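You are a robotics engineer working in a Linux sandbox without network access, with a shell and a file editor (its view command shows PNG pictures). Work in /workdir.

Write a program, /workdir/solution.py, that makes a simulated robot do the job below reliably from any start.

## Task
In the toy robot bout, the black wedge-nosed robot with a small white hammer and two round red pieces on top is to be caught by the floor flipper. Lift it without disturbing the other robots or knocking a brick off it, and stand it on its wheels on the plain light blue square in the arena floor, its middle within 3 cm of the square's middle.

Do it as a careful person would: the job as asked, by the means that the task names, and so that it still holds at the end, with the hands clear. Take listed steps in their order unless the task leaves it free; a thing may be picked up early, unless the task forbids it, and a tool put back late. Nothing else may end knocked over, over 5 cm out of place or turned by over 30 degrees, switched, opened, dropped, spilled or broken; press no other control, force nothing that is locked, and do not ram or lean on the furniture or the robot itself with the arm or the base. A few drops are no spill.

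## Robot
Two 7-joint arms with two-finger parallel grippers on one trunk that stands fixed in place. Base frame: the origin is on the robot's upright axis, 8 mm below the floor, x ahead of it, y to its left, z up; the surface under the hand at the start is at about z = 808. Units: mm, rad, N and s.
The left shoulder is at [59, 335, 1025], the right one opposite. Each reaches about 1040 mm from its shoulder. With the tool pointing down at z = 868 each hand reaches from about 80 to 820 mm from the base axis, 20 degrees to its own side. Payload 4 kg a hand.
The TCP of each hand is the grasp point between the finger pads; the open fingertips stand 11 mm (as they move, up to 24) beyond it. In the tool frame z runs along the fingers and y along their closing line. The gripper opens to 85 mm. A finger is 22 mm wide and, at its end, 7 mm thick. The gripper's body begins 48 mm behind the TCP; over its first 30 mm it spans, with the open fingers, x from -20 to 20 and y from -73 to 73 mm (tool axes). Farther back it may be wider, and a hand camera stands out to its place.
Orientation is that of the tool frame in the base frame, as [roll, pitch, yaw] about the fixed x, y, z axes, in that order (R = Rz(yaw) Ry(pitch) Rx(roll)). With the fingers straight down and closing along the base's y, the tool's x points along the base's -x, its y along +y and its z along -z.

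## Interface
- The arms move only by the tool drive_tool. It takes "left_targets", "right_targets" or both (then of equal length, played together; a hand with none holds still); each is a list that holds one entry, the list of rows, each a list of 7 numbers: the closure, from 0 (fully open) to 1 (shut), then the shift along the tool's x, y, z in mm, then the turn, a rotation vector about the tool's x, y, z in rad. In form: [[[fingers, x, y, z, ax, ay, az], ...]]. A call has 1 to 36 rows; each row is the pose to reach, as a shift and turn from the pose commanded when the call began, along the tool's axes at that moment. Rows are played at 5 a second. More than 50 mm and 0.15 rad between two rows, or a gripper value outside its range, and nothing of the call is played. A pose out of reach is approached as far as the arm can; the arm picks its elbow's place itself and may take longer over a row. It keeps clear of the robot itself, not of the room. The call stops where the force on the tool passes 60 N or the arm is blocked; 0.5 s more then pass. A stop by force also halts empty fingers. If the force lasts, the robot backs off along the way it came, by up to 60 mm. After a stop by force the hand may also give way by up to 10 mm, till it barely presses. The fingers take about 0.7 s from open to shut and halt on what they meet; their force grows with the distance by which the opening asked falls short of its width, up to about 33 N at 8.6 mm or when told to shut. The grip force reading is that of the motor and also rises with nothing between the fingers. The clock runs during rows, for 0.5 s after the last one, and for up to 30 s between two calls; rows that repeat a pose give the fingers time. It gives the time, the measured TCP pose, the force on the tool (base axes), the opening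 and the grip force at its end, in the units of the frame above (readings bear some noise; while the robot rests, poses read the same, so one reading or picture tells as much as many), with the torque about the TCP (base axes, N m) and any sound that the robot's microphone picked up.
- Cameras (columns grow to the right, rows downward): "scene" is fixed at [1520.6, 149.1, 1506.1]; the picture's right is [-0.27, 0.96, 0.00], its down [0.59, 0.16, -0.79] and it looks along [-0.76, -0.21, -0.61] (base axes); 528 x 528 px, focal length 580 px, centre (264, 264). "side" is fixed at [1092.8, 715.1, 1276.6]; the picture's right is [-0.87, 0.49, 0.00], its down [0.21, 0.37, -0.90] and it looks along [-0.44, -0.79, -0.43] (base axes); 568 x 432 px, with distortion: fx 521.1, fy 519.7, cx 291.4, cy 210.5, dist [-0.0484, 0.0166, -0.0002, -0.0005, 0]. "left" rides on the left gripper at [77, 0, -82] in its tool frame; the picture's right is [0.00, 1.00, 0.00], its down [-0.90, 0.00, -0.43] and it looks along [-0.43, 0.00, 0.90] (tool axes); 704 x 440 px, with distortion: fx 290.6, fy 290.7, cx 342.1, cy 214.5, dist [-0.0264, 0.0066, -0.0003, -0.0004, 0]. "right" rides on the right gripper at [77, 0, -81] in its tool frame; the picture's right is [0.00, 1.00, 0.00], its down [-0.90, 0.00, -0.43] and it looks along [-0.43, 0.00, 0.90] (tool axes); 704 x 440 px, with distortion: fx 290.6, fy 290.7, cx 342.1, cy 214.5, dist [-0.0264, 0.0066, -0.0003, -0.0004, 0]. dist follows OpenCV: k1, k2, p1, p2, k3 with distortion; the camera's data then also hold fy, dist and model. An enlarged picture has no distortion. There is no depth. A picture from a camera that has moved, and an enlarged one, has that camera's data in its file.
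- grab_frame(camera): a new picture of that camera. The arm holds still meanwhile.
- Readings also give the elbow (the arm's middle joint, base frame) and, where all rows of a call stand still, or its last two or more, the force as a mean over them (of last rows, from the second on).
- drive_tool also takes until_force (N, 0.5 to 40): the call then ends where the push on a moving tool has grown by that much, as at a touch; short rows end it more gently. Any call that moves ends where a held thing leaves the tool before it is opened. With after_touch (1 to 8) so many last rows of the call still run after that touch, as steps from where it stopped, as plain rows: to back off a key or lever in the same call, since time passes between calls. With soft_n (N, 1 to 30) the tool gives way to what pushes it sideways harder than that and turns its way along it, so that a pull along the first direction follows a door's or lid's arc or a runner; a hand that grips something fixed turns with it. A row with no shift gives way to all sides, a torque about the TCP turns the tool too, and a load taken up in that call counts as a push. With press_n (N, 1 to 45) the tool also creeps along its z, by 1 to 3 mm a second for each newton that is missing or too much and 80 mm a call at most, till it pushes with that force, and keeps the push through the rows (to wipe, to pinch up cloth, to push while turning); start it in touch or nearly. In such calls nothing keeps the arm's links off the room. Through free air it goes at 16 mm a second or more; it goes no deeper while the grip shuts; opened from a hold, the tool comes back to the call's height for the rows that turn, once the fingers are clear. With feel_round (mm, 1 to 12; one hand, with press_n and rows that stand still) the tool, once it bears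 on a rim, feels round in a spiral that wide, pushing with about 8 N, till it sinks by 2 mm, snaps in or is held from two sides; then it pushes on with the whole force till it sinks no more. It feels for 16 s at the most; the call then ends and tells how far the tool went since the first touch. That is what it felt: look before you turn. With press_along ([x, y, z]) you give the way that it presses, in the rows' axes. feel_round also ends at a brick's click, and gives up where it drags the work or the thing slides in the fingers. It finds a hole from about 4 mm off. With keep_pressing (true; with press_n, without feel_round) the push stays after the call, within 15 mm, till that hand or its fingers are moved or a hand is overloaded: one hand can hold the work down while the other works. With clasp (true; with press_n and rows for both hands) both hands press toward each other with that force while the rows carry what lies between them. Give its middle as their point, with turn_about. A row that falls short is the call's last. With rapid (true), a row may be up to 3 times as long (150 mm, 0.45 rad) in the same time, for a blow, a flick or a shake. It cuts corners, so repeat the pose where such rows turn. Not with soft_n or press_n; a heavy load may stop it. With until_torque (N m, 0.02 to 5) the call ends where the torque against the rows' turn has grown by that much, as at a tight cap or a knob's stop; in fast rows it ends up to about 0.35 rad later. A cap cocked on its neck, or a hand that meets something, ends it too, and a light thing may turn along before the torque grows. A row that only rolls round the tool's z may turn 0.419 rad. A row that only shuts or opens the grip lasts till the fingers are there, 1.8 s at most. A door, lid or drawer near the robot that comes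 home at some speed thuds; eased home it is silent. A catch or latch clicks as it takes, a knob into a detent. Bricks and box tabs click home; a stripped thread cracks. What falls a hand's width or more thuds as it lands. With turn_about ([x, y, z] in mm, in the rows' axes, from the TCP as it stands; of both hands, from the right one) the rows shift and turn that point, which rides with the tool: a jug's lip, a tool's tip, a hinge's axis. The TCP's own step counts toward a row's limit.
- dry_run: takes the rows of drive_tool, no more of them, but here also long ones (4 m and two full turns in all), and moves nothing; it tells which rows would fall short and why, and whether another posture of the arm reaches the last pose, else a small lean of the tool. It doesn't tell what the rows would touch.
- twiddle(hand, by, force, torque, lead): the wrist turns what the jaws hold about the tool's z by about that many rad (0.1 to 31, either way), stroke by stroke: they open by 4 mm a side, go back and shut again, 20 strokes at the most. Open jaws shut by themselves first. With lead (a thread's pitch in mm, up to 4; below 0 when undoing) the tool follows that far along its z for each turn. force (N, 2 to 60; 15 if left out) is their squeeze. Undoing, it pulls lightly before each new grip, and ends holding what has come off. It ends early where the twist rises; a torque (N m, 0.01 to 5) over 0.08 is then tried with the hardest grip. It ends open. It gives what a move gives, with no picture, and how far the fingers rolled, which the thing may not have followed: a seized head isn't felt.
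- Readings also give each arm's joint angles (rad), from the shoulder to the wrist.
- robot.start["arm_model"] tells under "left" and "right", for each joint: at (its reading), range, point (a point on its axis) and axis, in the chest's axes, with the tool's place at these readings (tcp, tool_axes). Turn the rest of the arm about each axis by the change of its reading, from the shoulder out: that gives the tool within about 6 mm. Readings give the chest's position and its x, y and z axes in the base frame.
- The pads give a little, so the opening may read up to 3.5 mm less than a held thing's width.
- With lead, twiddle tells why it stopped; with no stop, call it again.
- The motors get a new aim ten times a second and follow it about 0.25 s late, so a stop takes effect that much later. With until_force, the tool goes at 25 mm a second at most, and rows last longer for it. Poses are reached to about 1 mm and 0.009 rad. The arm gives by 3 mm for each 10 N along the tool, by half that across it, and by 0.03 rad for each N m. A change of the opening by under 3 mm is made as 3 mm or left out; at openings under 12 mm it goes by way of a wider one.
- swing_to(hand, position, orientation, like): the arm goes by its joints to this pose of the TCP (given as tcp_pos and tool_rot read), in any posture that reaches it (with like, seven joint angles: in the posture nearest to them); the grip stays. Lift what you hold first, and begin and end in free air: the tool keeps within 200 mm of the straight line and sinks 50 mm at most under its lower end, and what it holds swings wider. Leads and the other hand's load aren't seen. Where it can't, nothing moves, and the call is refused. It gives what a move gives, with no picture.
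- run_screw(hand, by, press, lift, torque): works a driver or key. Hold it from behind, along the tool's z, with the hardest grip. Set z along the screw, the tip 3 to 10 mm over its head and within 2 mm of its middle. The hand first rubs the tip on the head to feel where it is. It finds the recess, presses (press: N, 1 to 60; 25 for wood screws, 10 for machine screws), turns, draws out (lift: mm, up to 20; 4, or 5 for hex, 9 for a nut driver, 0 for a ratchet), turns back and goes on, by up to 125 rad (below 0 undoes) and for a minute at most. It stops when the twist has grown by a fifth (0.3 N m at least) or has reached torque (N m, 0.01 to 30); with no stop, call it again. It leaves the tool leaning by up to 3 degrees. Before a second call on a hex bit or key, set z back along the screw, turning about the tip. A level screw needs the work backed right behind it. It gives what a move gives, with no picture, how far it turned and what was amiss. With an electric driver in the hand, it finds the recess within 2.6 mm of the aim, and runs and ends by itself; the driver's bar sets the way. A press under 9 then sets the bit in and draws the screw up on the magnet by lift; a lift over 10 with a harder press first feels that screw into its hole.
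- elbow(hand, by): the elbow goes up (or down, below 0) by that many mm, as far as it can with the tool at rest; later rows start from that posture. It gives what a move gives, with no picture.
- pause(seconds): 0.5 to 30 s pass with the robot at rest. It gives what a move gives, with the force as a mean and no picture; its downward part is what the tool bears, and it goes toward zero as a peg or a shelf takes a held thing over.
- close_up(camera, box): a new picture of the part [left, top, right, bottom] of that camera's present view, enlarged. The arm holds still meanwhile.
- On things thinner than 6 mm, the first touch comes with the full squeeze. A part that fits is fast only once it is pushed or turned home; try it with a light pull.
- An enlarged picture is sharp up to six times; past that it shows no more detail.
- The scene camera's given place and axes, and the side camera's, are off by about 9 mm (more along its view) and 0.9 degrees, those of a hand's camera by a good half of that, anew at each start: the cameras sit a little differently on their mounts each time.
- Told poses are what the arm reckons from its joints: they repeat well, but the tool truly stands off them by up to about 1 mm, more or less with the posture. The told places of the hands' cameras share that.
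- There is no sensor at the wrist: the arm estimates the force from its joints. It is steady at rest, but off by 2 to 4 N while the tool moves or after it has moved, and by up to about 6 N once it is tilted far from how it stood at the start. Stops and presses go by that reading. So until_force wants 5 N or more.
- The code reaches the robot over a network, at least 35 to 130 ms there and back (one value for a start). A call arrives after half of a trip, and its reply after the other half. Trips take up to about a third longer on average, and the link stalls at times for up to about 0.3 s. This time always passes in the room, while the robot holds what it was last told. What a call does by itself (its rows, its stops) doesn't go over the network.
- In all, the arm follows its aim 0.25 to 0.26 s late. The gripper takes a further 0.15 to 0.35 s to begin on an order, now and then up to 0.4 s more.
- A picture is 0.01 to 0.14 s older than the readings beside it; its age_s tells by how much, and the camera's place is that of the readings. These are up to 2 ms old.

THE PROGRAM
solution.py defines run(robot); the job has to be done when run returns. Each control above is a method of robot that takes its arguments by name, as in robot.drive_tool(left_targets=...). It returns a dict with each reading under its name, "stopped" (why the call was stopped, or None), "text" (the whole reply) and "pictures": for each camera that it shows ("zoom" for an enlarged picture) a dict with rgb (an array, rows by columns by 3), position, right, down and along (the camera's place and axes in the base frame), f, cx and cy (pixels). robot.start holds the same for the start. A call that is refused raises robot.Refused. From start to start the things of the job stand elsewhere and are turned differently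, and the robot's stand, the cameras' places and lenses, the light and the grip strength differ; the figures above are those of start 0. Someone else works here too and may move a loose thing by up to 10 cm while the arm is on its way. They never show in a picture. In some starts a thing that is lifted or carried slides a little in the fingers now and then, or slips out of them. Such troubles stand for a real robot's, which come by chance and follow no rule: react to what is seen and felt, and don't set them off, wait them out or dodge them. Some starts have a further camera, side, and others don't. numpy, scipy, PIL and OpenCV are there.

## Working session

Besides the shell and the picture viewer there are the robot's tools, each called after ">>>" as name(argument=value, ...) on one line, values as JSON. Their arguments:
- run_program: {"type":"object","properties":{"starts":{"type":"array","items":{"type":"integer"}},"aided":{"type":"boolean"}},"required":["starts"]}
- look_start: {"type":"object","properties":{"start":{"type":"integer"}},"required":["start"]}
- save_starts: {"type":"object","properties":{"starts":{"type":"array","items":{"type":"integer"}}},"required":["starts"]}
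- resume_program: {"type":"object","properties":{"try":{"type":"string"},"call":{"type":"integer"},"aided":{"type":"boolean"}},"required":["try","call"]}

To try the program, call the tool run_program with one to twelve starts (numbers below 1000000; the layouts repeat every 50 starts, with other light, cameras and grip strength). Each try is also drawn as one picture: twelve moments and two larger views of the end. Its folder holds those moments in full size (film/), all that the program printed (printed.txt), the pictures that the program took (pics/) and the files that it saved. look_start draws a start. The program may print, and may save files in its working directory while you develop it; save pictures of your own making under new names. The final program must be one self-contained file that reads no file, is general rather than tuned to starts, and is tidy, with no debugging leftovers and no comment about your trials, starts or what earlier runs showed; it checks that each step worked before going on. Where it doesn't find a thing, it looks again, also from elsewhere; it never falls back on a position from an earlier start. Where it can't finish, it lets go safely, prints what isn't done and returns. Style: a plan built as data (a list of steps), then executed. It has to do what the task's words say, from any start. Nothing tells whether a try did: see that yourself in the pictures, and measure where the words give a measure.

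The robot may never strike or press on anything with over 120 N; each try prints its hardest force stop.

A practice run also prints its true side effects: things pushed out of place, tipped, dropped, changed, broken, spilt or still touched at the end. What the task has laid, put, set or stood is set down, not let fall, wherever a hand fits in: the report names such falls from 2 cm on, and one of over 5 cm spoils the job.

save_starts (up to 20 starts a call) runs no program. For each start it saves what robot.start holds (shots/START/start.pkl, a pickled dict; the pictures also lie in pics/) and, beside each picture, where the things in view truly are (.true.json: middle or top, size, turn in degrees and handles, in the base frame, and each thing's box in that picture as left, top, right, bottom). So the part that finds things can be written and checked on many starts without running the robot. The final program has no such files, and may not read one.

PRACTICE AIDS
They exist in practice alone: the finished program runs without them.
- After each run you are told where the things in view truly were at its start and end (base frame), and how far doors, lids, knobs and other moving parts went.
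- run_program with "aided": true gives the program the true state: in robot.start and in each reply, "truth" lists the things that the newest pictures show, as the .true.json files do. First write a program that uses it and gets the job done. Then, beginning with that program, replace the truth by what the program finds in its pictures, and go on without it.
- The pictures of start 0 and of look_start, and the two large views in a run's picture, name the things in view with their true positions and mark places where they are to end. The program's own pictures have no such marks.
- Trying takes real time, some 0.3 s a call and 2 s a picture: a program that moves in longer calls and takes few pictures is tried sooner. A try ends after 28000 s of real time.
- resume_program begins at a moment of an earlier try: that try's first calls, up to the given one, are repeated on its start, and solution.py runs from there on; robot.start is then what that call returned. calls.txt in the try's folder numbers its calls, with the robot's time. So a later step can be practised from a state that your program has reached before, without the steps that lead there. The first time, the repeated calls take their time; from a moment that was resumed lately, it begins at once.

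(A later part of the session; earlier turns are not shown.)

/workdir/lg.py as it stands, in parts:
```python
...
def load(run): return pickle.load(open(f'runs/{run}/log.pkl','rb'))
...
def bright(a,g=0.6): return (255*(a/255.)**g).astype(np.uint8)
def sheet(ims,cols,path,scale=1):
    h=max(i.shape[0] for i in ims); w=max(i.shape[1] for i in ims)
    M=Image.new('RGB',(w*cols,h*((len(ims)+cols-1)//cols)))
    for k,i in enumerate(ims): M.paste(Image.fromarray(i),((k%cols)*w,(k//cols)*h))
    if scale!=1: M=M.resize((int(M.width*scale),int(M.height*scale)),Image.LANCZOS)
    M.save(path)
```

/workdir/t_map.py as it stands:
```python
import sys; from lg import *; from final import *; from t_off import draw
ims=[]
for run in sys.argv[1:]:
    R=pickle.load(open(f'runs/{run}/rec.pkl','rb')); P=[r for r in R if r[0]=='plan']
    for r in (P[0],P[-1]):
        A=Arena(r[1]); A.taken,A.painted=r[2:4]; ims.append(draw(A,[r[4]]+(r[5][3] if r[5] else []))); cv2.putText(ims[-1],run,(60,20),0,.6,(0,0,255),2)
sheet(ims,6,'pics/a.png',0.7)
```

>>> run_program(starts=[0,8,9,13,15,19,23,25,27])

```text
start 0: the program ran to its end; ended at 196 s after 138 calls; force stops 0; side effects: none; picture: runs/012_start0/film.png
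truly, at the start (base frame, mm): black wedge toy robot middle [861.0, -245.0, 830.0], turned -94.0 degrees; blue floor flipper square top [975.0, 243.0, 808.0], turned -95.0 degrees; yellow armour brick middle [620.0, 106.0, 850.0], turned -25.0 degrees; grey flywheel middle [660.0, 88.0, 853.0], turned to 0.0 degrees (shut 0.0, open 360.0); trophy cup middle [505.0, -782.0, 861.0], turned -105.0 degrees; red spinner toy robot rear wheels middle [624.0, 105.0, 820.0], turned to 0.0 degrees (shut 0.0, open 360.0); red spinner toy robot middle [652.0, 92.0, 830.0], turned -25.0 degrees; thin black rod middle [669.0, 220.0, 810.0], turned -95.0 degrees; red spinner toy robot front wheels middle [664.0, 86.0, 820.0], turned to 0.0 degrees (shut 0.0, open 360.0); blue armour brick middle [539.0, -459.0, 850.0], turned 5.0 degrees; white flipper toy robot rear wheels middle [543.0, -459.0, 820.0], turned to -0.0 degrees (shut 0.0, open 360.0); white flipper toy robot middle [580.0, -456.0, 828.0], turned 5.0 degrees; blue armour brick middle [599.0, -90.0, 850.0], turned 20.0 degrees; grey scoop of the white robot middle [597.0, -454.0, 833.0], turned to -0.0 degrees (shut 0.0, open 70.0); red score dial middle [511.0, -910.0, 825.0], turned to 0.0 degrees (shut 0.0, open 200.0); grey scoop of the green robot middle [653.0, -71.0, 833.0], turned to -0.0 degrees (shut 0.0, open 70.0)
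truly, at the end (base frame, mm): black wedge toy robot middle [979.0, 243.0, 830.0], turned 10.0 degrees; blue floor flipper square top [975.0, 243.0, 808.0], turned -95.0 degrees; blue armour brick middle [539.0, -459.0, 850.0], turned 5.0 degrees; grey scoop of the white robot middle [597.0, -454.0, 833.0], turned to -0.0 degrees (shut 0.0, open 70.0); white flipper toy robot middle [580.0, -456.0, 828.0], turned 5.0 degrees; sponge middle [721.0, -440.0, 825.0]; dial middle [813.0, -528.0, 856.0], turned to 0.0 degrees (shut 0.0, open 355.0); trophy cup middle [505.0, -782.0, 861.0], turned -105.0 degrees; kitchen timer middle [813.0, -528.0, 826.0], turned -85.0 degrees; bout bell middle [812.0, -659.0, 834.0], turned -95.0 degrees; thin black rod middle [669.0, 220.0, 810.0], turned -95.0 degrees
truly, parts that move: grey flywheel turns from 0 (shut) to 360 (open) degrees: 0 at the start, 0 to 0 on the way, 0 at the end; red spinner toy robot rear wheels turns from 0 (shut) to 360 (open) degrees: 0 at the start, 0 to 0 on the way, 0 at the end; red spinner toy robot front wheels turns from 0 (shut) to 360 (open) degrees: 0 at the start, 0 to 0 on the way, 0 at the end; white flipper toy robot rear wheels turns from 0 (shut) to 360 (open) degrees: -0 at the start, -0 to -0 on the way, -0 at the end; grey scoop of the white robot turns from 0 (shut) to 70 (open) degrees: -0 at the start, -0 to -0 on the way, -0 at the end; red score dial turns from 0 (shut) to 200 (open) degrees: 0 at the start, 0 to 0 on the way, 0 at the end; grey scoop of the green robot turns from 0 (shut) to 70 (open) degrees: -0 at the start, -0 to -0 on the way, -0 at the end; blue score dial turns from 0 (shut) to 200 (open) degrees: 0 at the start, 0 to 0 on the way, 0 at the end
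Could not lift the toy: letting go and looking again.
The wedge robot stands 4 mm from the square's middle.

start 8: the program ran to its end; ended at 215 s after 160 calls; force stops 0; side effects: none; picture: runs/012_start8/film.png
truly, at the start (base frame, mm): black wedge toy robot middle [982.0, -285.0, 818.0], turned -83.0 degrees; blue floor flipper square top [946.0, 237.0, 796.0], turned -84.0 degrees; blue armour brick middle [642.0, -162.0, 838.0], turned 31.0 degrees; yellow armour brick middle [624.0, 35.0, 838.0], turned -14.0 degrees; green flipper toy robot rear wheels middle [645.0, -160.0, 808.0], turned to -0.0 degrees (shut 0.0, open 360.0); thin black rod middle [650.0, 156.0, 798.0], turned -84.0 degrees; green flipper toy robot middle [677.0, -141.0, 815.0], turned 31.0 degrees; red spinner toy robot rear wheels middle [628.0, 34.0, 808.0], turned to 0.0 degrees (shut 0.0, open 360.0); grey scoop of the green robot middle [691.0, -132.0, 821.0], turned to -0.0 degrees (shut 0.0, open 70.0); grey flywheel middle [667.0, 24.0, 840.0], turned to 0.0 degrees (shut 0.0, open 360.0); green flipper toy robot front wheels middle [683.0, -137.0, 808.0], turned to -0.0 degrees (shut 0.0, open 360.0); red spinner toy robot middle [658.0, 27.0, 818.0], turned -14.0 degrees; red spinner toy robot front wheels middle [671.0, 24.0, 808.0], turned to 0.0 degrees (shut 0.0, open 360.0)
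truly, at the end (base frame, mm): black wedge toy robot middle [947.0, 237.0, 818.0], turned 22.0 degrees; blue floor flipper square top [946.0, 237.0, 796.0], turned -84.0 degrees; blue armour brick middle [654.0, -536.0, 838.0], turned 16.0 degrees; white flipper toy robot middle [693.0, -524.0, 815.0], turned 16.0 degrees; grey scoop of the white robot middle [710.0, -519.0, 821.0], turned to -0.0 degrees (shut 0.0, open 70.0); sponge middle [829.0, -481.0, 813.0]; blue armour brick middle [642.0, -162.0, 838.0], turned 31.0 degrees; trophy cup middle [683.0, -859.0, 849.0], turned -94.0 degrees
truly, parts that move: green flipper toy robot rear wheels turns from 0 (shut) to 360 (open) degrees: -0 at the start, -0 to -0 on the way, -0 at the end; red spinner toy robot rear wheels turns from 0 (shut) to 360 (open) degrees: 0 at the start, 0 to 0 on the way, 0 at the end; grey scoop of the green robot turns from 0 (shut) to 70 (open) degrees: -0 at the start, -0 to -0 on the way, -0 at the end; grey flywheel turns from 0 (shut) to 360 (open) degrees: 0 at the start, 0 to 0 on the way, 0 at the end; green flipper toy robot front wheels turns from 0 (shut) to 360 (open) degrees: -0 at the start, -0 to -0 on the way, -0 at the end; red spinner toy robot front wheels turns from 0 (shut) to 360 (open) degrees: 0 at the start, 0 to 0 on the way, 0 at the end; white flipper toy robot rear wheels turns from 0 (shut) to 360 (open) degrees: -0 at the start, -0 to -0 on the way, -0 at the end; grey scoop of the white robot turns from 0 (shut) to 70 (open) degrees: -0 at the start, -0 to -0 on the way, -0 at the end
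Could not lift the toy: letting go and looking again.
Could not lift the toy: letting go and looking again.
The wedge robot stands 0 mm from the square's middle.

start 9: the program ran to its end; ended at 225 s after 165 calls; force stops 0; side effects: none; picture: runs/012_start9/film.png
truly, at the start (base frame, mm): black wedge toy robot middle [917.0, -344.0, 831.0], turned -95.0 degrees; blue floor flipper square top [983.0, 183.0, 809.0], turned -96.0 degrees; blue armour brick middle [601.0, -143.0, 851.0], turned 19.0 degrees; yellow armour brick middle [626.0, 53.0, 851.0], turned -26.0 degrees; green flipper toy robot rear wheels middle [605.0, -142.0, 820.0], turned to -0.0 degrees (shut 0.0, open 360.0); green flipper toy robot middle [640.0, -130.0, 828.0], turned 19.0 degrees; blue armour brick middle [533.0, -510.0, 851.0], turned 4.0 degrees; red spinner toy robot rear wheels middle [630.0, 52.0, 820.0], turned to 0.0 degrees (shut 0.0, open 360.0); grey flywheel middle [666.0, 34.0, 853.0], turned to 0.0 degrees (shut 0.0, open 360.0); grey scoop of the green robot middle [656.0, -124.0, 833.0], turned to -0.0 degrees (shut 0.0, open 70.0); green flipper toy robot front wheels middle [646.0, -127.0, 820.0], turned to -0.0 degrees (shut 0.0, open 360.0); red spinner toy robot middle [657.0, 38.0, 830.0], turned -26.0 degrees; thin black rod middle [677.0, 166.0, 811.0], turned -96.0 degrees; white flipper toy robot middle [574.0, -508.0, 828.0], turned 4.0 degrees; white flipper toy robot rear wheels middle [537.0, -510.0, 820.0], turned to -0.0 degrees (shut 0.0, open 360.0); grey scoop of the white robot middle [591.0, -506.0, 833.0], turned to -0.0 degrees (shut 0.0, open 70.0)
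truly, at the end (base frame, mm): black wedge toy robot middle [983.0, 183.0, 831.0], turned -6.0 degrees; blue floor flipper square top [983.0, 183.0, 809.0], turned -96.0 degrees; blue armour brick middle [533.0, -510.0, 851.0], turned 4.0 degrees; grey scoop of the white robot middle [591.0, -506.0, 833.0], turned to -0.0 degrees (shut 0.0, open 70.0); white flipper toy robot middle [574.0, -508.0, 828.0], turned 4.0 degrees; sponge middle [716.0, -495.0, 825.0]; dial middle [806.0, -585.0, 857.0], turned to 0.0 degrees (shut 0.0, open 355.0); bell plunger middle [802.0, -715.0, 870.0], slid to -0.0 (shut 0.0, open 6.0); trophy cup middle [493.0, -833.0, 862.0], turned -106.0 degrees; bout bell middle [802.0, -715.0, 835.0], turned -96.0 degrees
truly, parts that move: green flipper toy robot rear wheels turns from 0 (shut) to 360 (open) degrees: -0 at the start, -0 to -0 on the way, -0 at the end; red spinner toy robot rear wheels turns from 0 (shut) to 360 (open) degrees: 0 at the start, 0 to 0 on the way, 0 at the end; grey flywheel turns from 0 (shut) to 360 (open) degrees: 0 at the start, 0 to 0 on the way, 0 at the end; grey scoop of the green robot turns from 0 (shut) to 70 (open) degrees: -0 at the start, -0 to -0 on the way, -0 at the end; green flipper toy robot front wheels turns from 0 (shut) to 360 (open) degrees: -0 at the start, -0 to -0 on the way, -0 at the end; white flipper toy robot rear wheels turns from 0 (shut) to 360 (open) degrees: -0 at the start, -0 to -0 on the way, -0 at the end; grey scoop of the white robot turns from 0 (shut) to 70 (open) degrees: -0 at the start, -0 to -0 on the way, -0 at the end; white flipper toy robot front wheels turns from 0 (shut) to 360 (open) degrees: -0 at the start, -0 to -0 on the way, -0 at the end
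Could not lift the toy: letting go and looking again.
Could not carry the toy: letting go and looking again.
The wedge robot stands 1 mm from the square's middle.

start 13: the program ran to its end; ended at 154 s after 103 calls; force stops 0; side effects: none; picture: runs/012_start13/film.png
truly, at the start (base frame, mm): black wedge toy robot middle [848.0, -51.0, 820.0], turned -86.0 degrees; blue floor flipper square top [898.0, 442.0, 798.0], turned -87.0 degrees; yellow armour brick middle [566.0, 257.0, 840.0], turned -17.0 degrees; trophy cup middle [577.0, -639.0, 851.0], turned -97.0 degrees; grey flywheel middle [609.0, 244.0, 843.0], turned to 0.0 degrees (shut 0.0, open 360.0); red spinner toy robot rear wheels middle [570.0, 256.0, 810.0], turned to 0.0 degrees (shut 0.0, open 360.0); red spinner toy robot middle [600.0, 247.0, 820.0], turned -17.0 degrees; thin black rod middle [598.0, 376.0, 800.0], turned -87.0 degrees; red spinner toy robot front wheels middle [612.0, 243.0, 810.0], turned to 0.0 degrees (shut 0.0, open 360.0); red score dial middle [601.0, -765.0, 815.0], turned to 0.0 degrees (shut 0.0, open 200.0); blue armour brick middle [565.0, -314.0, 840.0], turned 13.0 degrees; blue armour brick middle [573.0, 59.0, 840.0], turned 28.0 degrees; grey scoop of the green robot middle [624.0, 86.0, 823.0], turned to -0.0 degrees (shut 0.0, open 70.0); white flipper toy robot rear wheels middle [569.0, -314.0, 810.0], turned to -0.0 degrees (shut 0.0, open 360.0); green flipper toy robot middle [609.0, 78.0, 818.0], turned 28.0 degrees; green flipper toy robot rear wheels middle [576.0, 61.0, 810.0], turned to -0.0 degrees (shut 0.0, open 360.0)
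truly, at the end (base frame, mm): black wedge toy robot middle [898.0, 442.0, 820.0], turned 3.0 degrees; blue floor flipper square top [898.0, 442.0, 798.0], turned -87.0 degrees; trophy cup middle [577.0, -639.0, 851.0], turned -97.0 degrees; blue armour brick middle [565.0, -314.0, 840.0], turned 13.0 degrees; thin black rod middle [598.0, 376.0, 800.0], turned -87.0 degrees; white flipper toy robot rear wheels middle [569.0, -314.0, 810.0], turned to -0.0 degrees (shut 0.0, open 360.0); white flipper toy robot middle [605.0, -305.0, 818.0], turned 13.0 degrees; grey scoop of the white robot middle [622.0, -301.0, 823.0], turned to -0.0 degrees (shut 0.0, open 70.0); white flipper toy robot front wheels middle [612.0, -304.0, 810.0], turned to -0.0 degrees (shut 0.0, open 360.0); yellow armour brick middle [566.0, 257.0, 840.0], turned -17.0 degrees; red score dial middle [601.0, -765.0, 815.0], turned to 0.0 degrees (shut 0.0, open 200.0); grey flywheel middle [609.0, 244.0, 843.0], turned to 0.0 degrees (shut 0.0, open 360.0); red spinner toy robot rear wheels middle [570.0, 256.0, 810.0], turned to 0.0 degrees (shut 0.0, open 360.0); red spinner toy robot middle [600.0, 247.0, 820.0], turned -17.0 degrees; bell plunger middle [864.0, -474.0, 859.0], slid to -0.0 (shut 0.0, open 6.0); red spinner toy robot front wheels middle [612.0, 243.0, 810.0], turned to 0.0 degrees (shut 0.0, open 360.0)
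truly, parts that move: grey flywheel turns from 0 (shut) to 360 (open) degrees: 0 at the start, 0 to 0 on the way, 0 at the end; red spinner toy robot rear wheels turns from 0 (shut) to 360 (open) degrees: 0 at the start, 0 to 0 on the way, 0 at the end; red spinner toy robot front wheels turns from 0 (shut) to 360 (open) degrees: 0 at the start, 0 to 0 on the way, 0 at the end; red score dial turns from 0 (shut) to 200 (open) degrees: 0 at the start, 0 to 0 on the way, 0 at the end; grey scoop of the green robot turns from 0 (shut) to 70 (open) degrees: -0 at the start, -0 to -0 on the way, -0 at the end; white flipper toy robot rear wheels turns from 0 (shut) to 360 (open) degrees: -0 at the start, -0 to -0 on the way, -0 at the end; green flipper toy robot rear wheels turns from 0 (shut) to 360 (open) degrees: -0 at the start, -0 to -0 on the way, -0 at the end; grey scoop of the white robot turns from 0 (shut) to 70 (open) degrees: -0 at the start, -0 to -0 on the way, -0 at the end
The wedge robot stands 1 mm from the square's middle.

start 15: the program ran to its end; ended at 305 s after 217 calls; force stops 0; side effects: none; picture: runs/012_start15/film.png
truly, at the start (base frame, mm): black wedge toy robot middle [852.0, -116.0, 815.0], turned -88.0 degrees; blue floor flipper square top [905.0, 417.0, 793.0], turned -89.0 degrees; blue armour brick middle [545.0, -326.0, 835.0], turned 11.0 degrees; grey scoop of the white robot middle [602.0, -315.0, 818.0], turned to -0.0 degrees (shut 0.0, open 70.0); blue armour brick middle [566.0, 47.0, 835.0], turned 26.0 degrees; white flipper toy robot middle [585.0, -318.0, 813.0], turned 11.0 degrees; white flipper toy robot rear wheels middle [549.0, -326.0, 805.0], turned to -0.0 degrees (shut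 0.0, open 360.0); white flipper toy robot front wheels middle [592.0, -317.0, 805.0], turned to -0.0 degrees (shut 0.0, open 360.0); green flipper toy robot rear wheels middle [570.0, 48.0, 805.0], turned to -0.0 degrees (shut 0.0, open 360.0); yellow armour brick middle [567.0, 245.0, 835.0], turned -19.0 degrees; green flipper toy robot middle [603.0, 65.0, 813.0], turned 26.0 degrees; grey scoop of the green robot middle [618.0, 72.0, 818.0], turned to -0.0 degrees (shut 0.0, open 70.0); green flipper toy robot front wheels middle [609.0, 68.0, 805.0], turned to -0.0 degrees (shut 0.0, open 360.0); sponge middle [724.0, -288.0, 810.0]; grey flywheel middle [609.0, 230.0, 838.0], turned to 0.0 degrees (shut 0.0, open 360.0); red spinner toy robot rear wheels middle [571.0, 243.0, 805.0], turned to 0.0 degrees (shut 0.0, open 360.0)
truly, at the end (base frame, mm): black wedge toy robot middle [905.0, 417.0, 815.0], turned 1.0 degrees; blue floor flipper square top [905.0, 417.0, 793.0], turned -89.0 degrees; trophy cup middle [545.0, -651.0, 846.0], turned -99.0 degrees; blue armour brick middle [545.0, -326.0, 835.0], turned 11.0 degrees; thin black rod middle [603.0, 363.0, 795.0], turned -89.0 degrees; white flipper toy robot middle [585.0, -318.0, 813.0], turned 11.0 degrees; white flipper toy robot rear wheels middle [549.0, -326.0, 805.0], turned to -0.0 degrees (shut 0.0, open 360.0); grey scoop of the white robot middle [602.0, -315.0, 818.0], turned to -0.0 degrees (shut 0.0, open 70.0); white flipper toy robot front wheels middle [592.0, -317.0, 805.0], turned to -0.0 degrees (shut 0.0, open 360.0); yellow armour brick middle [567.0, 245.0, 835.0], turned -19.0 degrees; bell plunger middle [838.0, -496.0, 854.0], slid to -0.0 (shut 0.0, open 6.0); red score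 dial middle [565.0, -778.0, 810.0], turned to 0.0 degrees (shut 0.0, open 200.0); grey flywheel middle [609.0, 230.0, 838.0], turned to 0.0 degrees (shut 0.0, open 360.0); red spinner toy robot rear wheels middle [571.0, 243.0, 805.0], turned to 0.0 degrees (shut 0.0, open 360.0); red spinner toy robot middle [600.0, 233.0, 815.0], turned -19.0 degrees; bout bell middle [838.0, -496.0, 819.0], turned -89.0 degrees
truly, parts that move: grey scoop of the white robot turns from 0 (shut) to 70 (open) degrees: -0 at the start, -0 to -0 on the way, -0 at the end; white flipper toy robot rear wheels turns from 0 (shut) to 360 (open) degrees: -0 at the start, -0 to -0 on the way, -0 at the end; white flipper toy robot front wheels turns from 0 (shut) to 360 (open) degrees: -0 at the start, -0 to -0 on the way, -0 at the end; green flipper toy robot rear wheels turns from 0 (shut) to 360 (open) degrees: -0 at the start, -0 to -0 on the way, -0 at the end; grey scoop of the green robot turns from 0 (shut) to 70 (open) degrees: -0 at the start, -0 to -0 on the way, -0 at the end; green flipper toy robot front wheels turns from 0 (shut) to 360 (open) degrees: -0 at the start, -0 to -0 on the way, -0 at the end; grey flywheel turns from 0 (shut) to 360 (open) degrees: 0 at the start, 0 to 0 on the way, 0 at the end; red spinner toy robot rear wheels turns from 0 (shut) to 360 (open) degrees: 0 at the start, 0 to 0 on the way, 0 at the end
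Could not lift the toy: letting go and looking again.
Could not lift the toy: letting go and looking again.
Could not carry the toy: letting go and looking again.
The wedge robot stands 0 mm from the square's middle.

start 19: the program ran to its end; ended at 160 s after 106 calls; force stops 0; side effects: none; picture: runs/012_start19/film.png
truly, at the start (base frame, mm): black wedge toy robot middle [864.0, -304.0, 827.0], turned -95.0 degrees; blue floor flipper square top [992.0, 190.0, 805.0], turned -96.0 degrees; blue armour brick middle [547.0, -506.0, 847.0], turned 4.0 degrees; yellow armour brick middle [636.0, 58.0, 847.0], turned -26.0 degrees; white flipper toy robot rear wheels middle [551.0, -506.0, 817.0], turned to -0.0 degrees (shut 0.0, open 360.0); white flipper toy robot middle [588.0, -503.0, 824.0], turned 4.0 degrees; red spinner toy robot rear wheels middle [639.0, 57.0, 817.0], turned to 0.0 degrees (shut 0.0, open 360.0); grey flywheel middle [675.0, 39.0, 849.0], turned to 0.0 degrees (shut 0.0, open 360.0); red spinner toy robot middle [667.0, 43.0, 826.0], turned -26.0 degrees; trophy cup middle [509.0, -829.0, 858.0], turned -106.0 degrees; white flipper toy robot front wheels middle [595.0, -502.0, 817.0], turned to -0.0 degrees (shut 0.0, open 360.0); grey scoop of the white robot middle [605.0, -502.0, 830.0], turned to -0.0 degrees (shut 0.0, open 70.0); thin black rod middle [685.0, 171.0, 807.0], turned -96.0 degrees; red spinner toy robot front wheels middle [679.0, 38.0, 817.0], turned to 0.0 degrees (shut 0.0, open 360.0); blue armour brick middle [612.0, -138.0, 847.0], turned 19.0 degrees
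truly, at the end (base frame, mm): black wedge toy robot middle [984.0, 190.0, 827.0], turned -5.0 degrees; blue floor flipper square top [992.0, 190.0, 805.0], turned -96.0 degrees; blue armour brick middle [547.0, -506.0, 847.0], turned 4.0 degrees; grey scoop of the white robot middle [605.0, -502.0, 830.0], turned to -0.0 degrees (shut 0.0, open 70.0); white flipper toy robot middle [588.0, -503.0, 824.0], turned 4.0 degrees; white flipper toy robot rear wheels middle [551.0, -506.0, 817.0], turned to -0.0 degrees (shut 0.0, open 360.0); white flipper toy robot front wheels middle [595.0, -502.0, 817.0], turned to -0.0 degrees (shut 0.0, open 360.0); sponge middle [729.0, -489.0, 821.0]; dial middle [821.0, -579.0, 853.0], turned to 0.0 degrees (shut 0.0, open 355.0); kitchen timer middle [821.0, -579.0, 822.0], turned -86.0 degrees; trophy cup middle [509.0, -829.0, 858.0], turned -106.0 degrees; bell plunger middle [818.0, -709.0, 866.0], slid to -0.0 (shut 0.0, open 6.0); bout bell middle [818.0, -709.0, 831.0], turned -96.0 degrees
truly, parts that move: white flipper toy robot rear wheels turns from 0 (shut) to 360 (open) degrees: -0 at the start, -0 to -0 on the way, -0 at the end; red spinner toy robot rear wheels turns from 0 (shut) to 360 (open) degrees: 0 at the start, 0 to 0 on the way, 0 at the end; grey flywheel turns from 0 (shut) to 360 (open) degrees: 0 at the start, 0 to 0 on the way, 0 at the end; white flipper toy robot front wheels turns from 0 (shut) to 360 (open) degrees: -0 at the start, -0 to -0 on the way, -0 at the end; grey scoop of the white robot turns from 0 (shut) to 70 (open) degrees: -0 at the start, -0 to -0 on the way, -0 at the end; red spinner toy robot front wheels turns from 0 (shut) to 360 (open) degrees: 0 at the start, 0 to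 0 on the way, 0 at the end; dial turns from 0 (shut) to 355 (open) degrees: 0 at the start, 0 to 0 on the way, 0 at the end; bell plunger slides from 0 (shut) to 6 (open) mm: -0 at the start, -0 to -0 on the way, -0 at the end
The wedge robot stands 7 mm from the square's middle.

start 23: the program ran to its end; ended at 192 s after 131 calls; force stops 0; side effects: none; picture: runs/012_start23/film.png
truly, at the start (base frame, mm): black wedge toy robot middle [936.0, -33.0, 830.0], turned -83.0 degrees; blue floor flipper square top [886.0, 497.0, 808.0], turned -84.0 degrees; trophy cup middle [613.0, -597.0, 861.0], turned -94.0 degrees; yellow armour brick middle [562.0, 297.0, 850.0], turned -14.0 degrees; grey flywheel middle [605.0, 286.0, 852.0], turned to 0.0 degrees (shut 0.0, open 360.0); red score dial middle [643.0, -722.0, 825.0], turned to 0.0 degrees (shut 0.0, open 200.0); red spinner toy robot rear wheels middle [566.0, 296.0, 820.0], turned to 0.0 degrees (shut 0.0, open 360.0); red spinner toy robot middle [596.0, 288.0, 829.0], turned -14.0 degrees; red spinner toy robot front wheels middle [609.0, 285.0, 820.0], turned to 0.0 degrees (shut 0.0, open 360.0); thin black rod middle [589.0, 418.0, 810.0], turned -84.0 degrees; blue armour brick middle [587.0, -274.0, 850.0], turned 16.0 degrees; blue armour brick middle [578.0, 100.0, 850.0], turned 31.0 degrees; blue score dial middle [652.0, -813.0, 825.0], turned to 0.0 degrees (shut 0.0, open 200.0); white flipper toy robot rear wheels middle [591.0, -273.0, 820.0], turned to -0.0 degrees (shut 0.0, open 360.0); grey scoop of the green robot middle [627.0, 129.0, 833.0], turned to -0.0 degrees (shut 0.0, open 70.0); green flipper toy robot middle [613.0, 121.0, 827.0], turned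 31.0 degrees
truly, at the end (base frame, mm): black wedge toy robot middle [884.0, 496.0, 830.0], turned 21.0 degrees; blue floor flipper square top [886.0, 497.0, 808.0], turned -84.0 degrees; trophy cup middle [613.0, -597.0, 861.0], turned -94.0 degrees; thin black rod middle [589.0, 418.0, 810.0], turned -84.0 degrees; yellow armour brick middle [562.0, 297.0, 850.0], turned -14.0 degrees; grey flywheel middle [605.0, 286.0, 852.0], turned to 0.0 degrees (shut 0.0, open 360.0); blue armour brick middle [587.0, -274.0, 850.0], turned 16.0 degrees; red score dial middle [643.0, -722.0, 825.0], turned to 0.0 degrees (shut 0.0, open 200.0); red spinner toy robot rear wheels middle [566.0, 296.0, 820.0], turned to 0.0 degrees (shut 0.0, open 360.0); red spinner toy robot middle [596.0, 288.0, 829.0], turned -14.0 degrees; red spinner toy robot front wheels middle [609.0, 285.0, 820.0], turned to 0.0 degrees (shut 0.0, open 360.0); white flipper toy robot rear wheels middle [591.0, -273.0, 820.0], turned to -0.0 degrees (shut 0.0, open 360.0); white flipper toy robot middle [626.0, -263.0, 827.0], turned 16.0 degrees; grey scoop of the white robot middle [643.0, -258.0, 833.0], turned to -0.0 degrees (shut 0.0, open 70.0); white flipper toy robot front wheels middle [633.0, -261.0, 820.0], turned to -0.0 degrees (shut 0.0, open 360.0); blue score dial middle [652.0, -813.0, 825.0], turned to 0.0 degrees (shut 0.0, open 200.0)
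truly, parts that move: grey flywheel turns from 0 (shut) to 360 (open) degrees: 0 at the start, 0 to 0 on the way, 0 at the end; red score dial turns from 0 (shut) to 200 (open) degrees: 0 at the start, 0 to 0 on the way, 0 at the end; red spinner toy robot rear wheels turns from 0 (shut) to 360 (open) degrees: 0 at the start, 0 to 0 on the way, 0 at the end; red spinner toy robot front wheels turns from 0 (shut) to 360 (open) degrees: 0 at the start, 0 to 0 on the way, 0 at the end; blue score dial turns from 0 (shut) to 200 (open) degrees: 0 at the start, 0 to 0 on the way, 0 at the end; white flipper toy robot rear wheels turns from 0 (shut) to 360 (open) degrees: -0 at the start, -0 to -0 on the way, -0 at the end; grey scoop of the green robot turns from 0 (shut) to 70 (open) degrees: -0 at the start, -0 to -0 on the way, -0 at the end; grey scoop of the white robot turns from 0 (shut) to 70 (open) degrees: -0 at the start, -0 to -0 on the way, -0 at the end
Could not carry the toy: letting go and looking again.
The wedge robot stands 2 mm from the square's middle.

start 25: the program ran to its end; ended at 192 s after 138 calls; force stops 0; side effects: none; picture: runs/012_start25/film.png
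truly, at the start (base frame, mm): black wedge toy robot middle [944.0, -58.0, 830.0], turned -83.0 degrees; blue floor flipper square top [899.0, 471.0, 808.0], turned -84.0 degrees; blue armour brick middle [591.0, 74.0, 849.0], turned 31.0 degrees; yellow armour brick middle [575.0, 272.0, 849.0], turned -14.0 degrees; blue armour brick middle [600.0, -299.0, 849.0], turned 16.0 degrees; green flipper toy robot rear wheels middle [594.0, 76.0, 819.0], turned to -0.0 degrees (shut 0.0, open 360.0); grey flywheel middle [618.0, 261.0, 852.0], turned to 0.0 degrees (shut 0.0, open 360.0); white flipper toy robot rear wheels middle [604.0, -298.0, 819.0], turned to -0.0 degrees (shut 0.0, open 360.0); white flipper toy robot middle [640.0, -288.0, 827.0], turned 16.0 degrees; green flipper toy robot middle [626.0, 95.0, 827.0], turned 31.0 degrees; red spinner toy robot rear wheels middle [579.0, 271.0, 819.0], turned to 0.0 degrees (shut 0.0, open 360.0); grey scoop of the white robot middle [656.0, -283.0, 832.0], turned to -0.0 degrees (shut 0.0, open 70.0); red spinner toy robot middle [609.0, 263.0, 829.0], turned -14.0 degrees; white flipper toy robot front wheels middle [647.0, -286.0, 819.0], turned to -0.0 degrees (shut 0.0, open 360.0); grey scoop of the green robot middle [641.0, 104.0, 832.0], turned to -0.0 degrees (shut 0.0, open 70.0); green flipper toy robot front wheels middle [632.0, 99.0, 819.0], turned to -0.0 degrees (shut 0.0, open 360.0)
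truly, at the end (base frame, mm): black wedge toy robot middle [899.0, 471.0, 830.0], turned 20.0 degrees; blue floor flipper square top [899.0, 471.0, 808.0], turned -84.0 degrees; trophy cup middle [627.0, -623.0, 860.0], turned -94.0 degrees; thin black rod middle [602.0, 392.0, 810.0], turned -84.0 degrees; blue armour brick middle [600.0, -299.0, 849.0], turned 16.0 degrees; yellow armour brick middle [575.0, 272.0, 849.0], turned -14.0 degrees; white flipper toy robot rear wheels middle [604.0, -298.0, 819.0], turned to -0.0 degrees (shut 0.0, open 360.0); white flipper toy robot middle [640.0, -288.0, 827.0], turned 16.0 degrees; grey flywheel middle [618.0, 261.0, 852.0], turned to 0.0 degrees (shut 0.0, open 360.0); grey scoop of the white robot middle [656.0, -283.0, 832.0], turned to -0.0 degrees (shut 0.0, open 70.0); red score dial middle [657.0, -748.0, 825.0], turned to 0.0 degrees (shut 0.0, open 200.0); red spinner toy robot rear wheels middle [579.0, 271.0, 819.0], turned to 0.0 degrees (shut 0.0, open 360.0); white flipper toy robot front wheels middle [647.0, -286.0, 819.0], turned to -0.0 degrees (shut 0.0, open 360.0); red spinner toy robot middle [609.0, 263.0, 829.0], turned -14.0 degrees; red spinner toy robot front wheels middle [622.0, 260.0, 819.0], turned to 0.0 degrees (shut 0.0, open 360.0); white hammer arm middle [893.0, 486.0, 849.0], turned to -0.0 degrees (shut 0.0, open 110.0)
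truly, parts that move: green flipper toy robot rear wheels turns from 0 (shut) to 360 (open) degrees: -0 at the start, -0 to -0 on the way, -0 at the end; grey flywheel turns from 0 (shut) to 360 (open) degrees: 0 at the start, 0 to 0 on the way, 0 at the end; white flipper toy robot rear wheels turns from 0 (shut) to 360 (open) degrees: -0 at the start, -0 to -0 on the way, -0 at the end; red spinner toy robot rear wheels turns from 0 (shut) to 360 (open) degrees: 0 at the start, 0 to 0 on the way, 0 at the end; grey scoop of the white robot turns from 0 (shut) to 70 (open) degrees: -0 at the start, -0 to -0 on the way, -0 at the end; white flipper toy robot front wheels turns from 0 (shut) to 360 (open) degrees: -0 at the start, -0 to -0 on the way, -0 at the end; grey scoop of the green robot turns from 0 (shut) to 70 (open) degrees: -0 at the start, -0 to -0 on the way, -0 at the end; green flipper toy robot front wheels turns from 0 (shut) to 360 (open) degrees: -0 at the start, -0 to -0 on the way, -0 at the end
Could not lift the toy: letting go and looking again.
The wedge robot stands 1 mm from the square's middle.

start 27: the program ran to its end; ended at 188 s after 128 calls; force stops 0; side effects: none; picture: runs/012_start27/film.png
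truly, at the start (base frame, mm): black wedge toy robot middle [891.0, -148.0, 817.0], turned -88.0 degrees; blue floor flipper square top [933.0, 337.0, 795.0], turned -89.0 degrees; thin black rod middle [631.0, 283.0, 797.0], turned -89.0 degrees; yellow armour brick middle [594.0, 165.0, 836.0], turned -19.0 degrees; grey flywheel middle [636.0, 151.0, 839.0], turned to 0.0 degrees (shut 0.0, open 360.0); red spinner toy robot rear wheels middle [598.0, 164.0, 806.0], turned to 0.0 degrees (shut 0.0, open 360.0); red spinner toy robot middle [627.0, 154.0, 816.0], turned -19.0 degrees; red spinner toy robot front wheels middle [640.0, 149.0, 806.0], turned to 0.0 degrees (shut 0.0, open 360.0); blue armour brick middle [572.0, -406.0, 836.0], turned 11.0 degrees; trophy cup middle [572.0, -731.0, 847.0], turned -99.0 degrees; white flipper toy robot rear wheels middle [576.0, -405.0, 806.0], turned to -0.0 degrees (shut 0.0, open 360.0); grey scoop of the green robot middle [645.0, -8.0, 819.0], turned to -0.0 degrees (shut 0.0, open 70.0); blue armour brick middle [593.0, -33.0, 836.0], turned 26.0 degrees; white flipper toy robot middle [612.0, -398.0, 814.0], turned 11.0 degrees; green flipper toy robot front wheels middle [637.0, -12.0, 806.0], turned to -0.0 degrees (shut 0.0, open 360.0); green flipper toy robot middle [630.0, -15.0, 814.0], turned 26.0 degrees
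truly, at the end (base frame, mm): black wedge toy robot middle [933.0, 338.0, 817.0], turned 1.0 degrees; blue floor flipper square top [933.0, 337.0, 795.0], turned -89.0 degrees; blue armour brick middle [572.0, -406.0, 836.0], turned 11.0 degrees; white flipper toy robot rear wheels middle [576.0, -405.0, 806.0], turned to -0.0 degrees (shut 0.0, open 360.0); white flipper toy robot middle [612.0, -398.0, 814.0], turned 11.0 degrees; grey scoop of the white robot middle [629.0, -395.0, 819.0], turned to -0.0 degrees (shut 0.0, open 70.0); white flipper toy robot front wheels middle [619.0, -397.0, 806.0], turned to -0.0 degrees (shut 0.0, open 360.0); trophy cup middle [572.0, -731.0, 847.0], turned -99.0 degrees; sponge middle [751.0, -368.0, 811.0]; thin black rod middle [631.0, 283.0, 797.0], turned -89.0 degrees; dial middle [852.0, -446.0, 843.0], turned to 0.0 degrees (shut 0.0, open 355.0); kitchen timer middle [852.0, -446.0, 812.0], turned -79.0 degrees; bout bell middle [864.0, -576.0, 821.0], turned -89.0 degrees; yellow armour brick middle [594.0, 165.0, 836.0], turned -19.0 degrees; red score dial middle [591.0, -857.0, 812.0], turned to 0.0 degrees (shut 0.0, open 200.0)
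truly, parts that move: grey flywheel turns from 0 (shut) to 360 (open) degrees: 0 at the start, 0 to 0 on the way, 0 at the end; red spinner toy robot rear wheels turns from 0 (shut) to 360 (open) degrees: 0 at the start, 0 to 0 on the way, 0 at the end; red spinner toy robot front wheels turns from 0 (shut) to 360 (open) degrees: 0 at the start, 0 to 0 on the way, 0 at the end; white flipper toy robot rear wheels turns from 0 (shut) to 360 (open) degrees: -0 at the start, -0 to -0 on the way, -0 at the end; grey scoop of the green robot turns from 0 (shut) to 70 (open) degrees: -0 at the start, -0 to -0 on the way, -0 at the end; green flipper toy robot front wheels turns from 0 (shut) to 360 (open) degrees: -0 at the start, -0 to -0 on the way, -0 at the end; grey scoop of the white robot turns from 0 (shut) to 70 (open) degrees: -0 at the start, -0 to -0 on the way, -0 at the end; dial turns from 0 (shut) to 355 (open) degrees: 0 at the start, 0 to 0 on the way, 0 at the end
Could not lift the toy: letting go and looking again.
The wedge robot stands 1 mm from the square's middle.
```

```bash
cd /workdir && cat > fails.py <<'E'
import sys,glob,re
def short(l): return re.sub(r' q \[.*?\]','',l).replace('np.float64','').replace('array','').strip()[:150]
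for f in sorted(glob.glob(f'runs/{sys.argv[1]}*/log.txt')):
    L=[l for l in open(f) if '  view' not in l]; plan=''
    for i,l in enumerate(L):
        if 'PLAN' in l: plan=re.search(r"\('\w+', -?\d+, \d+|None",l).group()
        if l.startswith('STEP'): k=i
        if l.startswith('FAILED') or 'Traceback' in l:
            print('==',f[5:-8],plan,l.strip())
            for m in L[k-1:i+1+int(sys.argv[2])]:
                if not m.startswith(('STEP','FAILED')): print('    ',re.sub(r'(\.\d\d)\d+',r'\1',short(m)))
E
python fails.py 012 4
```

```text
== 012_start0 ('right', 90, 30 FAILED lift the toy
     #48 dr right t 77.8 tcp [875.5, -238.5, 847.7] F [0.2, 0.9, 2.4] w 78.8 33.3
     #50 dr right t 80.5 tcp [876.1, -238.9, 861.3] F [0.5, 1.5, -0.8] w 64.4 0.0 STOP stopped in row 5 (right hand): the held thing left the tool; the com
     #51 dr right t 81.7 tcp [876.0, -238.9, 861.2] F [0.5, 1.5, -0.9] w 85.1 0.1
     #53 dr right t 84.5 tcp [876.1, -239.0, 910.9] F [0.6, -0.6, -0.9] w 85.1 0.1
     #54 dr right t 85.7 tcp [876.2, -239.3, 958.3] F [-0.6, -2.0, 0.6] w 85.1 0.1
== 012_start15 ('right', 90, 30 FAILED lift the toy
     #43 dr right t 70.3 tcp [866.3, -106.6, 833.6] F [0.8, -1.4, 0.3] w 78.7 23.9
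     #45 dr right t 72.9 tcp [866.6, -107.2, 848.4] F [0.2, -0.9, -1.3] w 78.1 1.4
     fit_pose 0.0 (([ 852.4 , -117.59,  806.37,   -1.55]), (0.14))
     fit_pose 0.1 (([ 857.06, -115.01,  801.27,   -1.58]), (0.40))
     fit_pose 0.0 (([ 863.13, -114.93,  809.08,   -1.6 ]), (0.38))
     fit_pose 0.1 (([ 863.33, -115.69,  802.31,   -1.57]), (0.42))
     fit_pose 0.0 (([ 863.13, -114.87,  808.81,   -1.6 ]), (0.39))
     fit_pose 0.0 (([ 863.45, -114.71,  803.81,   -1.59]), (0.48))
     fit_pose 0.0 (([ 863.12, -114.84,  808.78,   -1.6 ]), (0.39))
     fit_pose 0.1 (([ 863.27, -115.62,  802.18,   -1.57]), (0.42))
     #48 dr right t 76.1 tcp [866.6, -107.3, 847.5] F [-0.1, -2.2, -0.3] w 85.1 0.2
     #50 dr right t 79.1 tcp [866.4, -107.6, 897.9] F [-0.5, -0.5, -1.4] w 85.1 0.1
     #51 dr right t 80.3 tcp [866.0, -106.8, 943.7] F [-0.2, -1.3, -0.8] w 85.1 0.1
== 012_start15 ('left', 0, 40 FAILED lift the toy
     #103 dr left t 147.9 tcp [825.4, -79.5, 813.9] F [0.0, -2.0, -0.1] w 76.0 23.8
     #105 dr left t 152.0 tcp [825.7, -79.4, 848.8] F [0.3, -0.1, -3.3] w 72.0 23.4
     fit_pose 0.0 (([828.96, -86.23, 823.27,  -1.03]), (0.11))
     fit_pose 0.0 (([826.14, -80.92, 801.27,  -1.05]), (0.91))
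     #108 dr left t 155.3 tcp [826.3, -80.0, 840.5] F [1.1, 0.0, -0.2] w 72.0 23.8 STOP stopped in row 7 (left hand): the force on the tool changed by as m
     fit_pose 0.0 (([827.32, -83.13, 792.13,  -1.05]), (0.40))
     fit_pose 0.0 (([826.02, -80.94, 792.62,  -1.05]), (0.88))
== 012_start15 ('left', 0, 40 FAILED carry the toy
     fit_pose 0.0 (([825.72, -80.67, 828.14,  -1.05]), (0.81))
     #135 dr left t 189.5 tcp [875.2, 6.2, 850.9] F [0.3, -0.1, -0.9] w 64.3 0.4 STOP stopped in row 8 (left hand): the held thing left the tool; the comma
     #136 dr left t 190.8 tcp [875.2, 6.2, 850.8] F [0.9, 0.0, -1.7] w 85.1 0.1
     #138 dr left t 193.7 tcp [875.1, 6.7, 900.8] F [0.2, 0.0, -2.0] w 85.1 0.1
     #139 dr left t 194.9 tcp [875.4, 6.4, 943.9] F [0.3, -0.2, -0.2] w 85.1 0.1
== 012_start23 ('left', 0, 40 FAILED carry the toy
     fit_pose 0.0 (([878.97,  -6.92, 842.1 ,  -0.79]), (0.89))
     #81 dr left t 128.9 tcp [873.7, 115.9, 864.9] F [0.7, -1.3, 2.8] w 64.4 0.0 STOP stopped in row 10 (left hand): the held thing left the tool; the comm
     #82 dr left t 130.1 tcp [873.7, 115.9, 864.7] F [0.8, -0.8, 2.8] w 85.2 0.0
     #84 dr left t 133.1 tcp [874.0, 115.6, 915.0] F [-0.4, -1.4, 0.2] w 85.2 0.0
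     #85 dr left t 134.3 tcp [873.3, 116.1, 957.4] F [0.4, 0.5, 0.0] w 85.2 0.0
== 012_start25 ('left', 0, 40 FAILED lift the toy
     #76 dr left t 116.8 tcp [881.2, 2.9, 826.8] F [-1.7, -0.4, -0.5] w 76.1 44.6
     #78 dr left t 121.1 tcp [880.1, 3.2, 862.2] F [-1.5, -0.8, -2.5] w 72.0 35.9
     fit_pose 0.0 (([885.67,  -1.01, 837.42,  -0.76]), (0.16))
     fit_pose 0.0 (([886.23,  -2.17, 814.39,  -0.73]), (0.93))
     #81 dr left t 124.3 tcp [880.4, 3.3, 854.5] F [-1.8, 0.2, 0.4] w 72.0 35.0 STOP stopped in row 7 (left hand): the force on the tool changed by as much
     fit_pose 0.0 (([886.47,  -2.69, 805.88,  -0.73]), (0.93))
     #84 dr left t 126.7 tcp [880.4, 3.3, 854.5] F [-1.8, 0.4, -0.1] w 85.2 0.0
== 012_start27 ('left', 0, 40 FAILED lift the toy
     #76 dr left t 121.1 tcp [849.0, -103.5, 813.4] F [-1.5, -0.1, 0.0] w 75.9 28.7
     #78 dr left t 124.8 tcp [849.4, -102.3, 851.4] F [-2.6, 0.2, -0.9] w 64.4 0.2 STOP stopped in row 11 (left hand): the held thing left the tool; the co
     #79 dr left t 126.0 tcp [849.4, -102.3, 851.3] F [-2.7, 0.1, -1.0] w 85.1 0.1
     #81 dr left t 128.8 tcp [849.3, -102.4, 900.3] F [-0.8, 0.4, -2.0] w 85.1 0.1
     #82 dr left t 129.9 tcp [841.6, -99.2, 946.5] F [-1.5, -1.1, -2.3] w 85.1 0.0
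== 012_start8 ('right', 90, 45 FAILED lift the toy
     #44 dr right t 68.3 tcp [993.7, -275.0, 836.7] F [-1.4, -1.2, 3.3] w 79.0 20.5
     #46 dr right t 70.9 tcp [993.5, -275.1, 850.1] F [-1.7, 0.3, -0.4] w 64.2 0.0 STOP stopped in row 5 (right hand): the held thing left the tool; the co
     #47 dr right t 72.0 tcp [993.5, -275.0, 850.0] F [-1.8, 0.2, -0.4] w 85.1 0.0
     #49 dr right t 74.8 tcp [993.3, -275.1, 899.5] F [-1.5, -0.2, 0.6] w 85.1 0.1
     #50 dr right t 76.0 tcp [986.0, -275.8, 946.7] F [-2.3, 0.8, 0.3] w 85.1 0.0
== 012_start8 ('left', 0, 40 FAILED lift the toy
     #108 dr left t 151.0 tcp [859.0, -93.4, 816.8] F [1.2, 1.4, 0.1] w 76.0 20.9
     #110 dr left t 154.3 tcp [859.3, -91.4, 853.4] F [1.2, 0.4, 0.0] w 64.2 0.7 STOP stopped in row 10 (left hand): the held thing left the tool; the comm
     #111 dr left t 155.5 tcp [859.3, -91.5, 853.4] F [1.5, 0.2, -0.2] w 85.1 0.1
     #113 dr left t 158.3 tcp [859.8, -91.5, 903.4] F [1.1, 1.6, -1.0] w 85.1 0.1
     #114 dr left t 159.4 tcp [857.6, -91.4, 945.8] F [-0.1, 2.0, -0.4] w 85.1 0.0
== 012_start9 ('right', 90, 35 FAILED lift the toy
     #44 dr right t 70.5 tcp [932.4, -336.1, 849.4] F [-1.7, -1.4, 2.0] w 78.8 36.4
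     #46 dr right t 73.3 tcp [931.7, -335.8, 864.1] F [-0.4, 0.6, 1.2] w 64.4 0.3 STOP stopped in row 5 (right hand): the held thing left the tool; the com
     #47 dr right t 74.7 tcp [931.7, -335.8, 863.9] F [-0.3, 0.5, 0.2] w 85.2 0.0
     #49 dr right t 77.7 tcp [932.2, -336.1, 913.7] F [-0.2, -0.2, -0.5] w 85.2 0.2
     #50 dr right t 78.9 tcp [931.3, -335.3, 957.8] F [0.3, -1.3, -0.9] w 85.2 0.1
== 012_start9 ('right', 90, 35 FAILED carry the toy
     fit_pose 0.0 (([ 920.57, -341.93,  819.96,   -1.65]), (0.76))
     #74 dr right t 106.3 tcp [884.8, -234.7, 865.6] F [0.0, 0.3, -1.6] w 78.0 36.7
     fit_pose 0.0 (([ 874.76, -246.9 ,  823.71,   -1.21]), (0.59))
     fit_pose 0.1 (([ 874.79, -246.95,  823.53,   -1.21]), (0.58))
     fit_pose 0.0 (([ 874.36, -248.5 ,  817.99,   -1.27]), (0.50))
     fit_pose 0.0 (([ 875.54, -247.01,  816.27,   -1.18]), (0.62))
     fit_pose 0.0 (([ 874.37, -248.53,  817.96,   -1.27]), (0.52))
     fit_pose 0.1 (([ 874.34, -248.99,  816.7 ,   -1.27]), (0.49))
     fit_pose 0.0 (([ 874.34, -248.57,  817.87,   -1.27]), (0.53))
     fit_pose 0.0 (([ 875.57, -247.03,  816.54,   -1.19]), (0.61))
     #77 dr right t 109.8 tcp [885.8, -234.6, 856.5] F [-0.2, 0.5, -0.6] w 78.0 36.1 STOP stopped in row 7 (right hand): the force on the tool changed by a
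     fit_pose 0.0 (([ 875.52, -246.65,  809.3 ,   -1.2 ]), (0.72))
     fit_pose 0.0 (([ 875.52, -246.69,  809.42,   -1.2 ]), (0.71))
```

```bash
cd /workdir && cat > fv.py <<'E'
import sys,re; from lg import *
ims=[]
for run in sys.argv[1:]:
    R=pickle.load(open(f'runs/{run}/rec.pkl','rb')); v=None; pend=False
    for l in open(f'runs/{run}/log.txt'):
        if l.startswith('    view'):
            v=int(l.split()[1])
            if pend: ims.append(bright(R[v][1]['rgb'])[60:,130:570].copy()); pend=False
        if l.startswith('FAILED'):
            ims.append(bright(R[v][1]['rgb'])[60:,130:570].copy()); cv2.putText(ims[-1],run+l[6:-1],(5,20),0,.6,(0,0,255),2); pend=True
sheet(ims,4,'pics/a.png',0.85)
E
python fv.py 012_start15 012_start9 012_start23; grep -h "STOP" runs/012_start23/log.txt | cut -c100-; python t_map.py $(ls runs | grep ^012) && mv pics/a.png pics/b.png; python fv.py 012_start15 012_start9 012_start23
```

```text
.9 -0.1  0.5  0.5] STOP stopped in row 10 (left hand): the held thing left the tool; the commanded pose is now the measured one 
```

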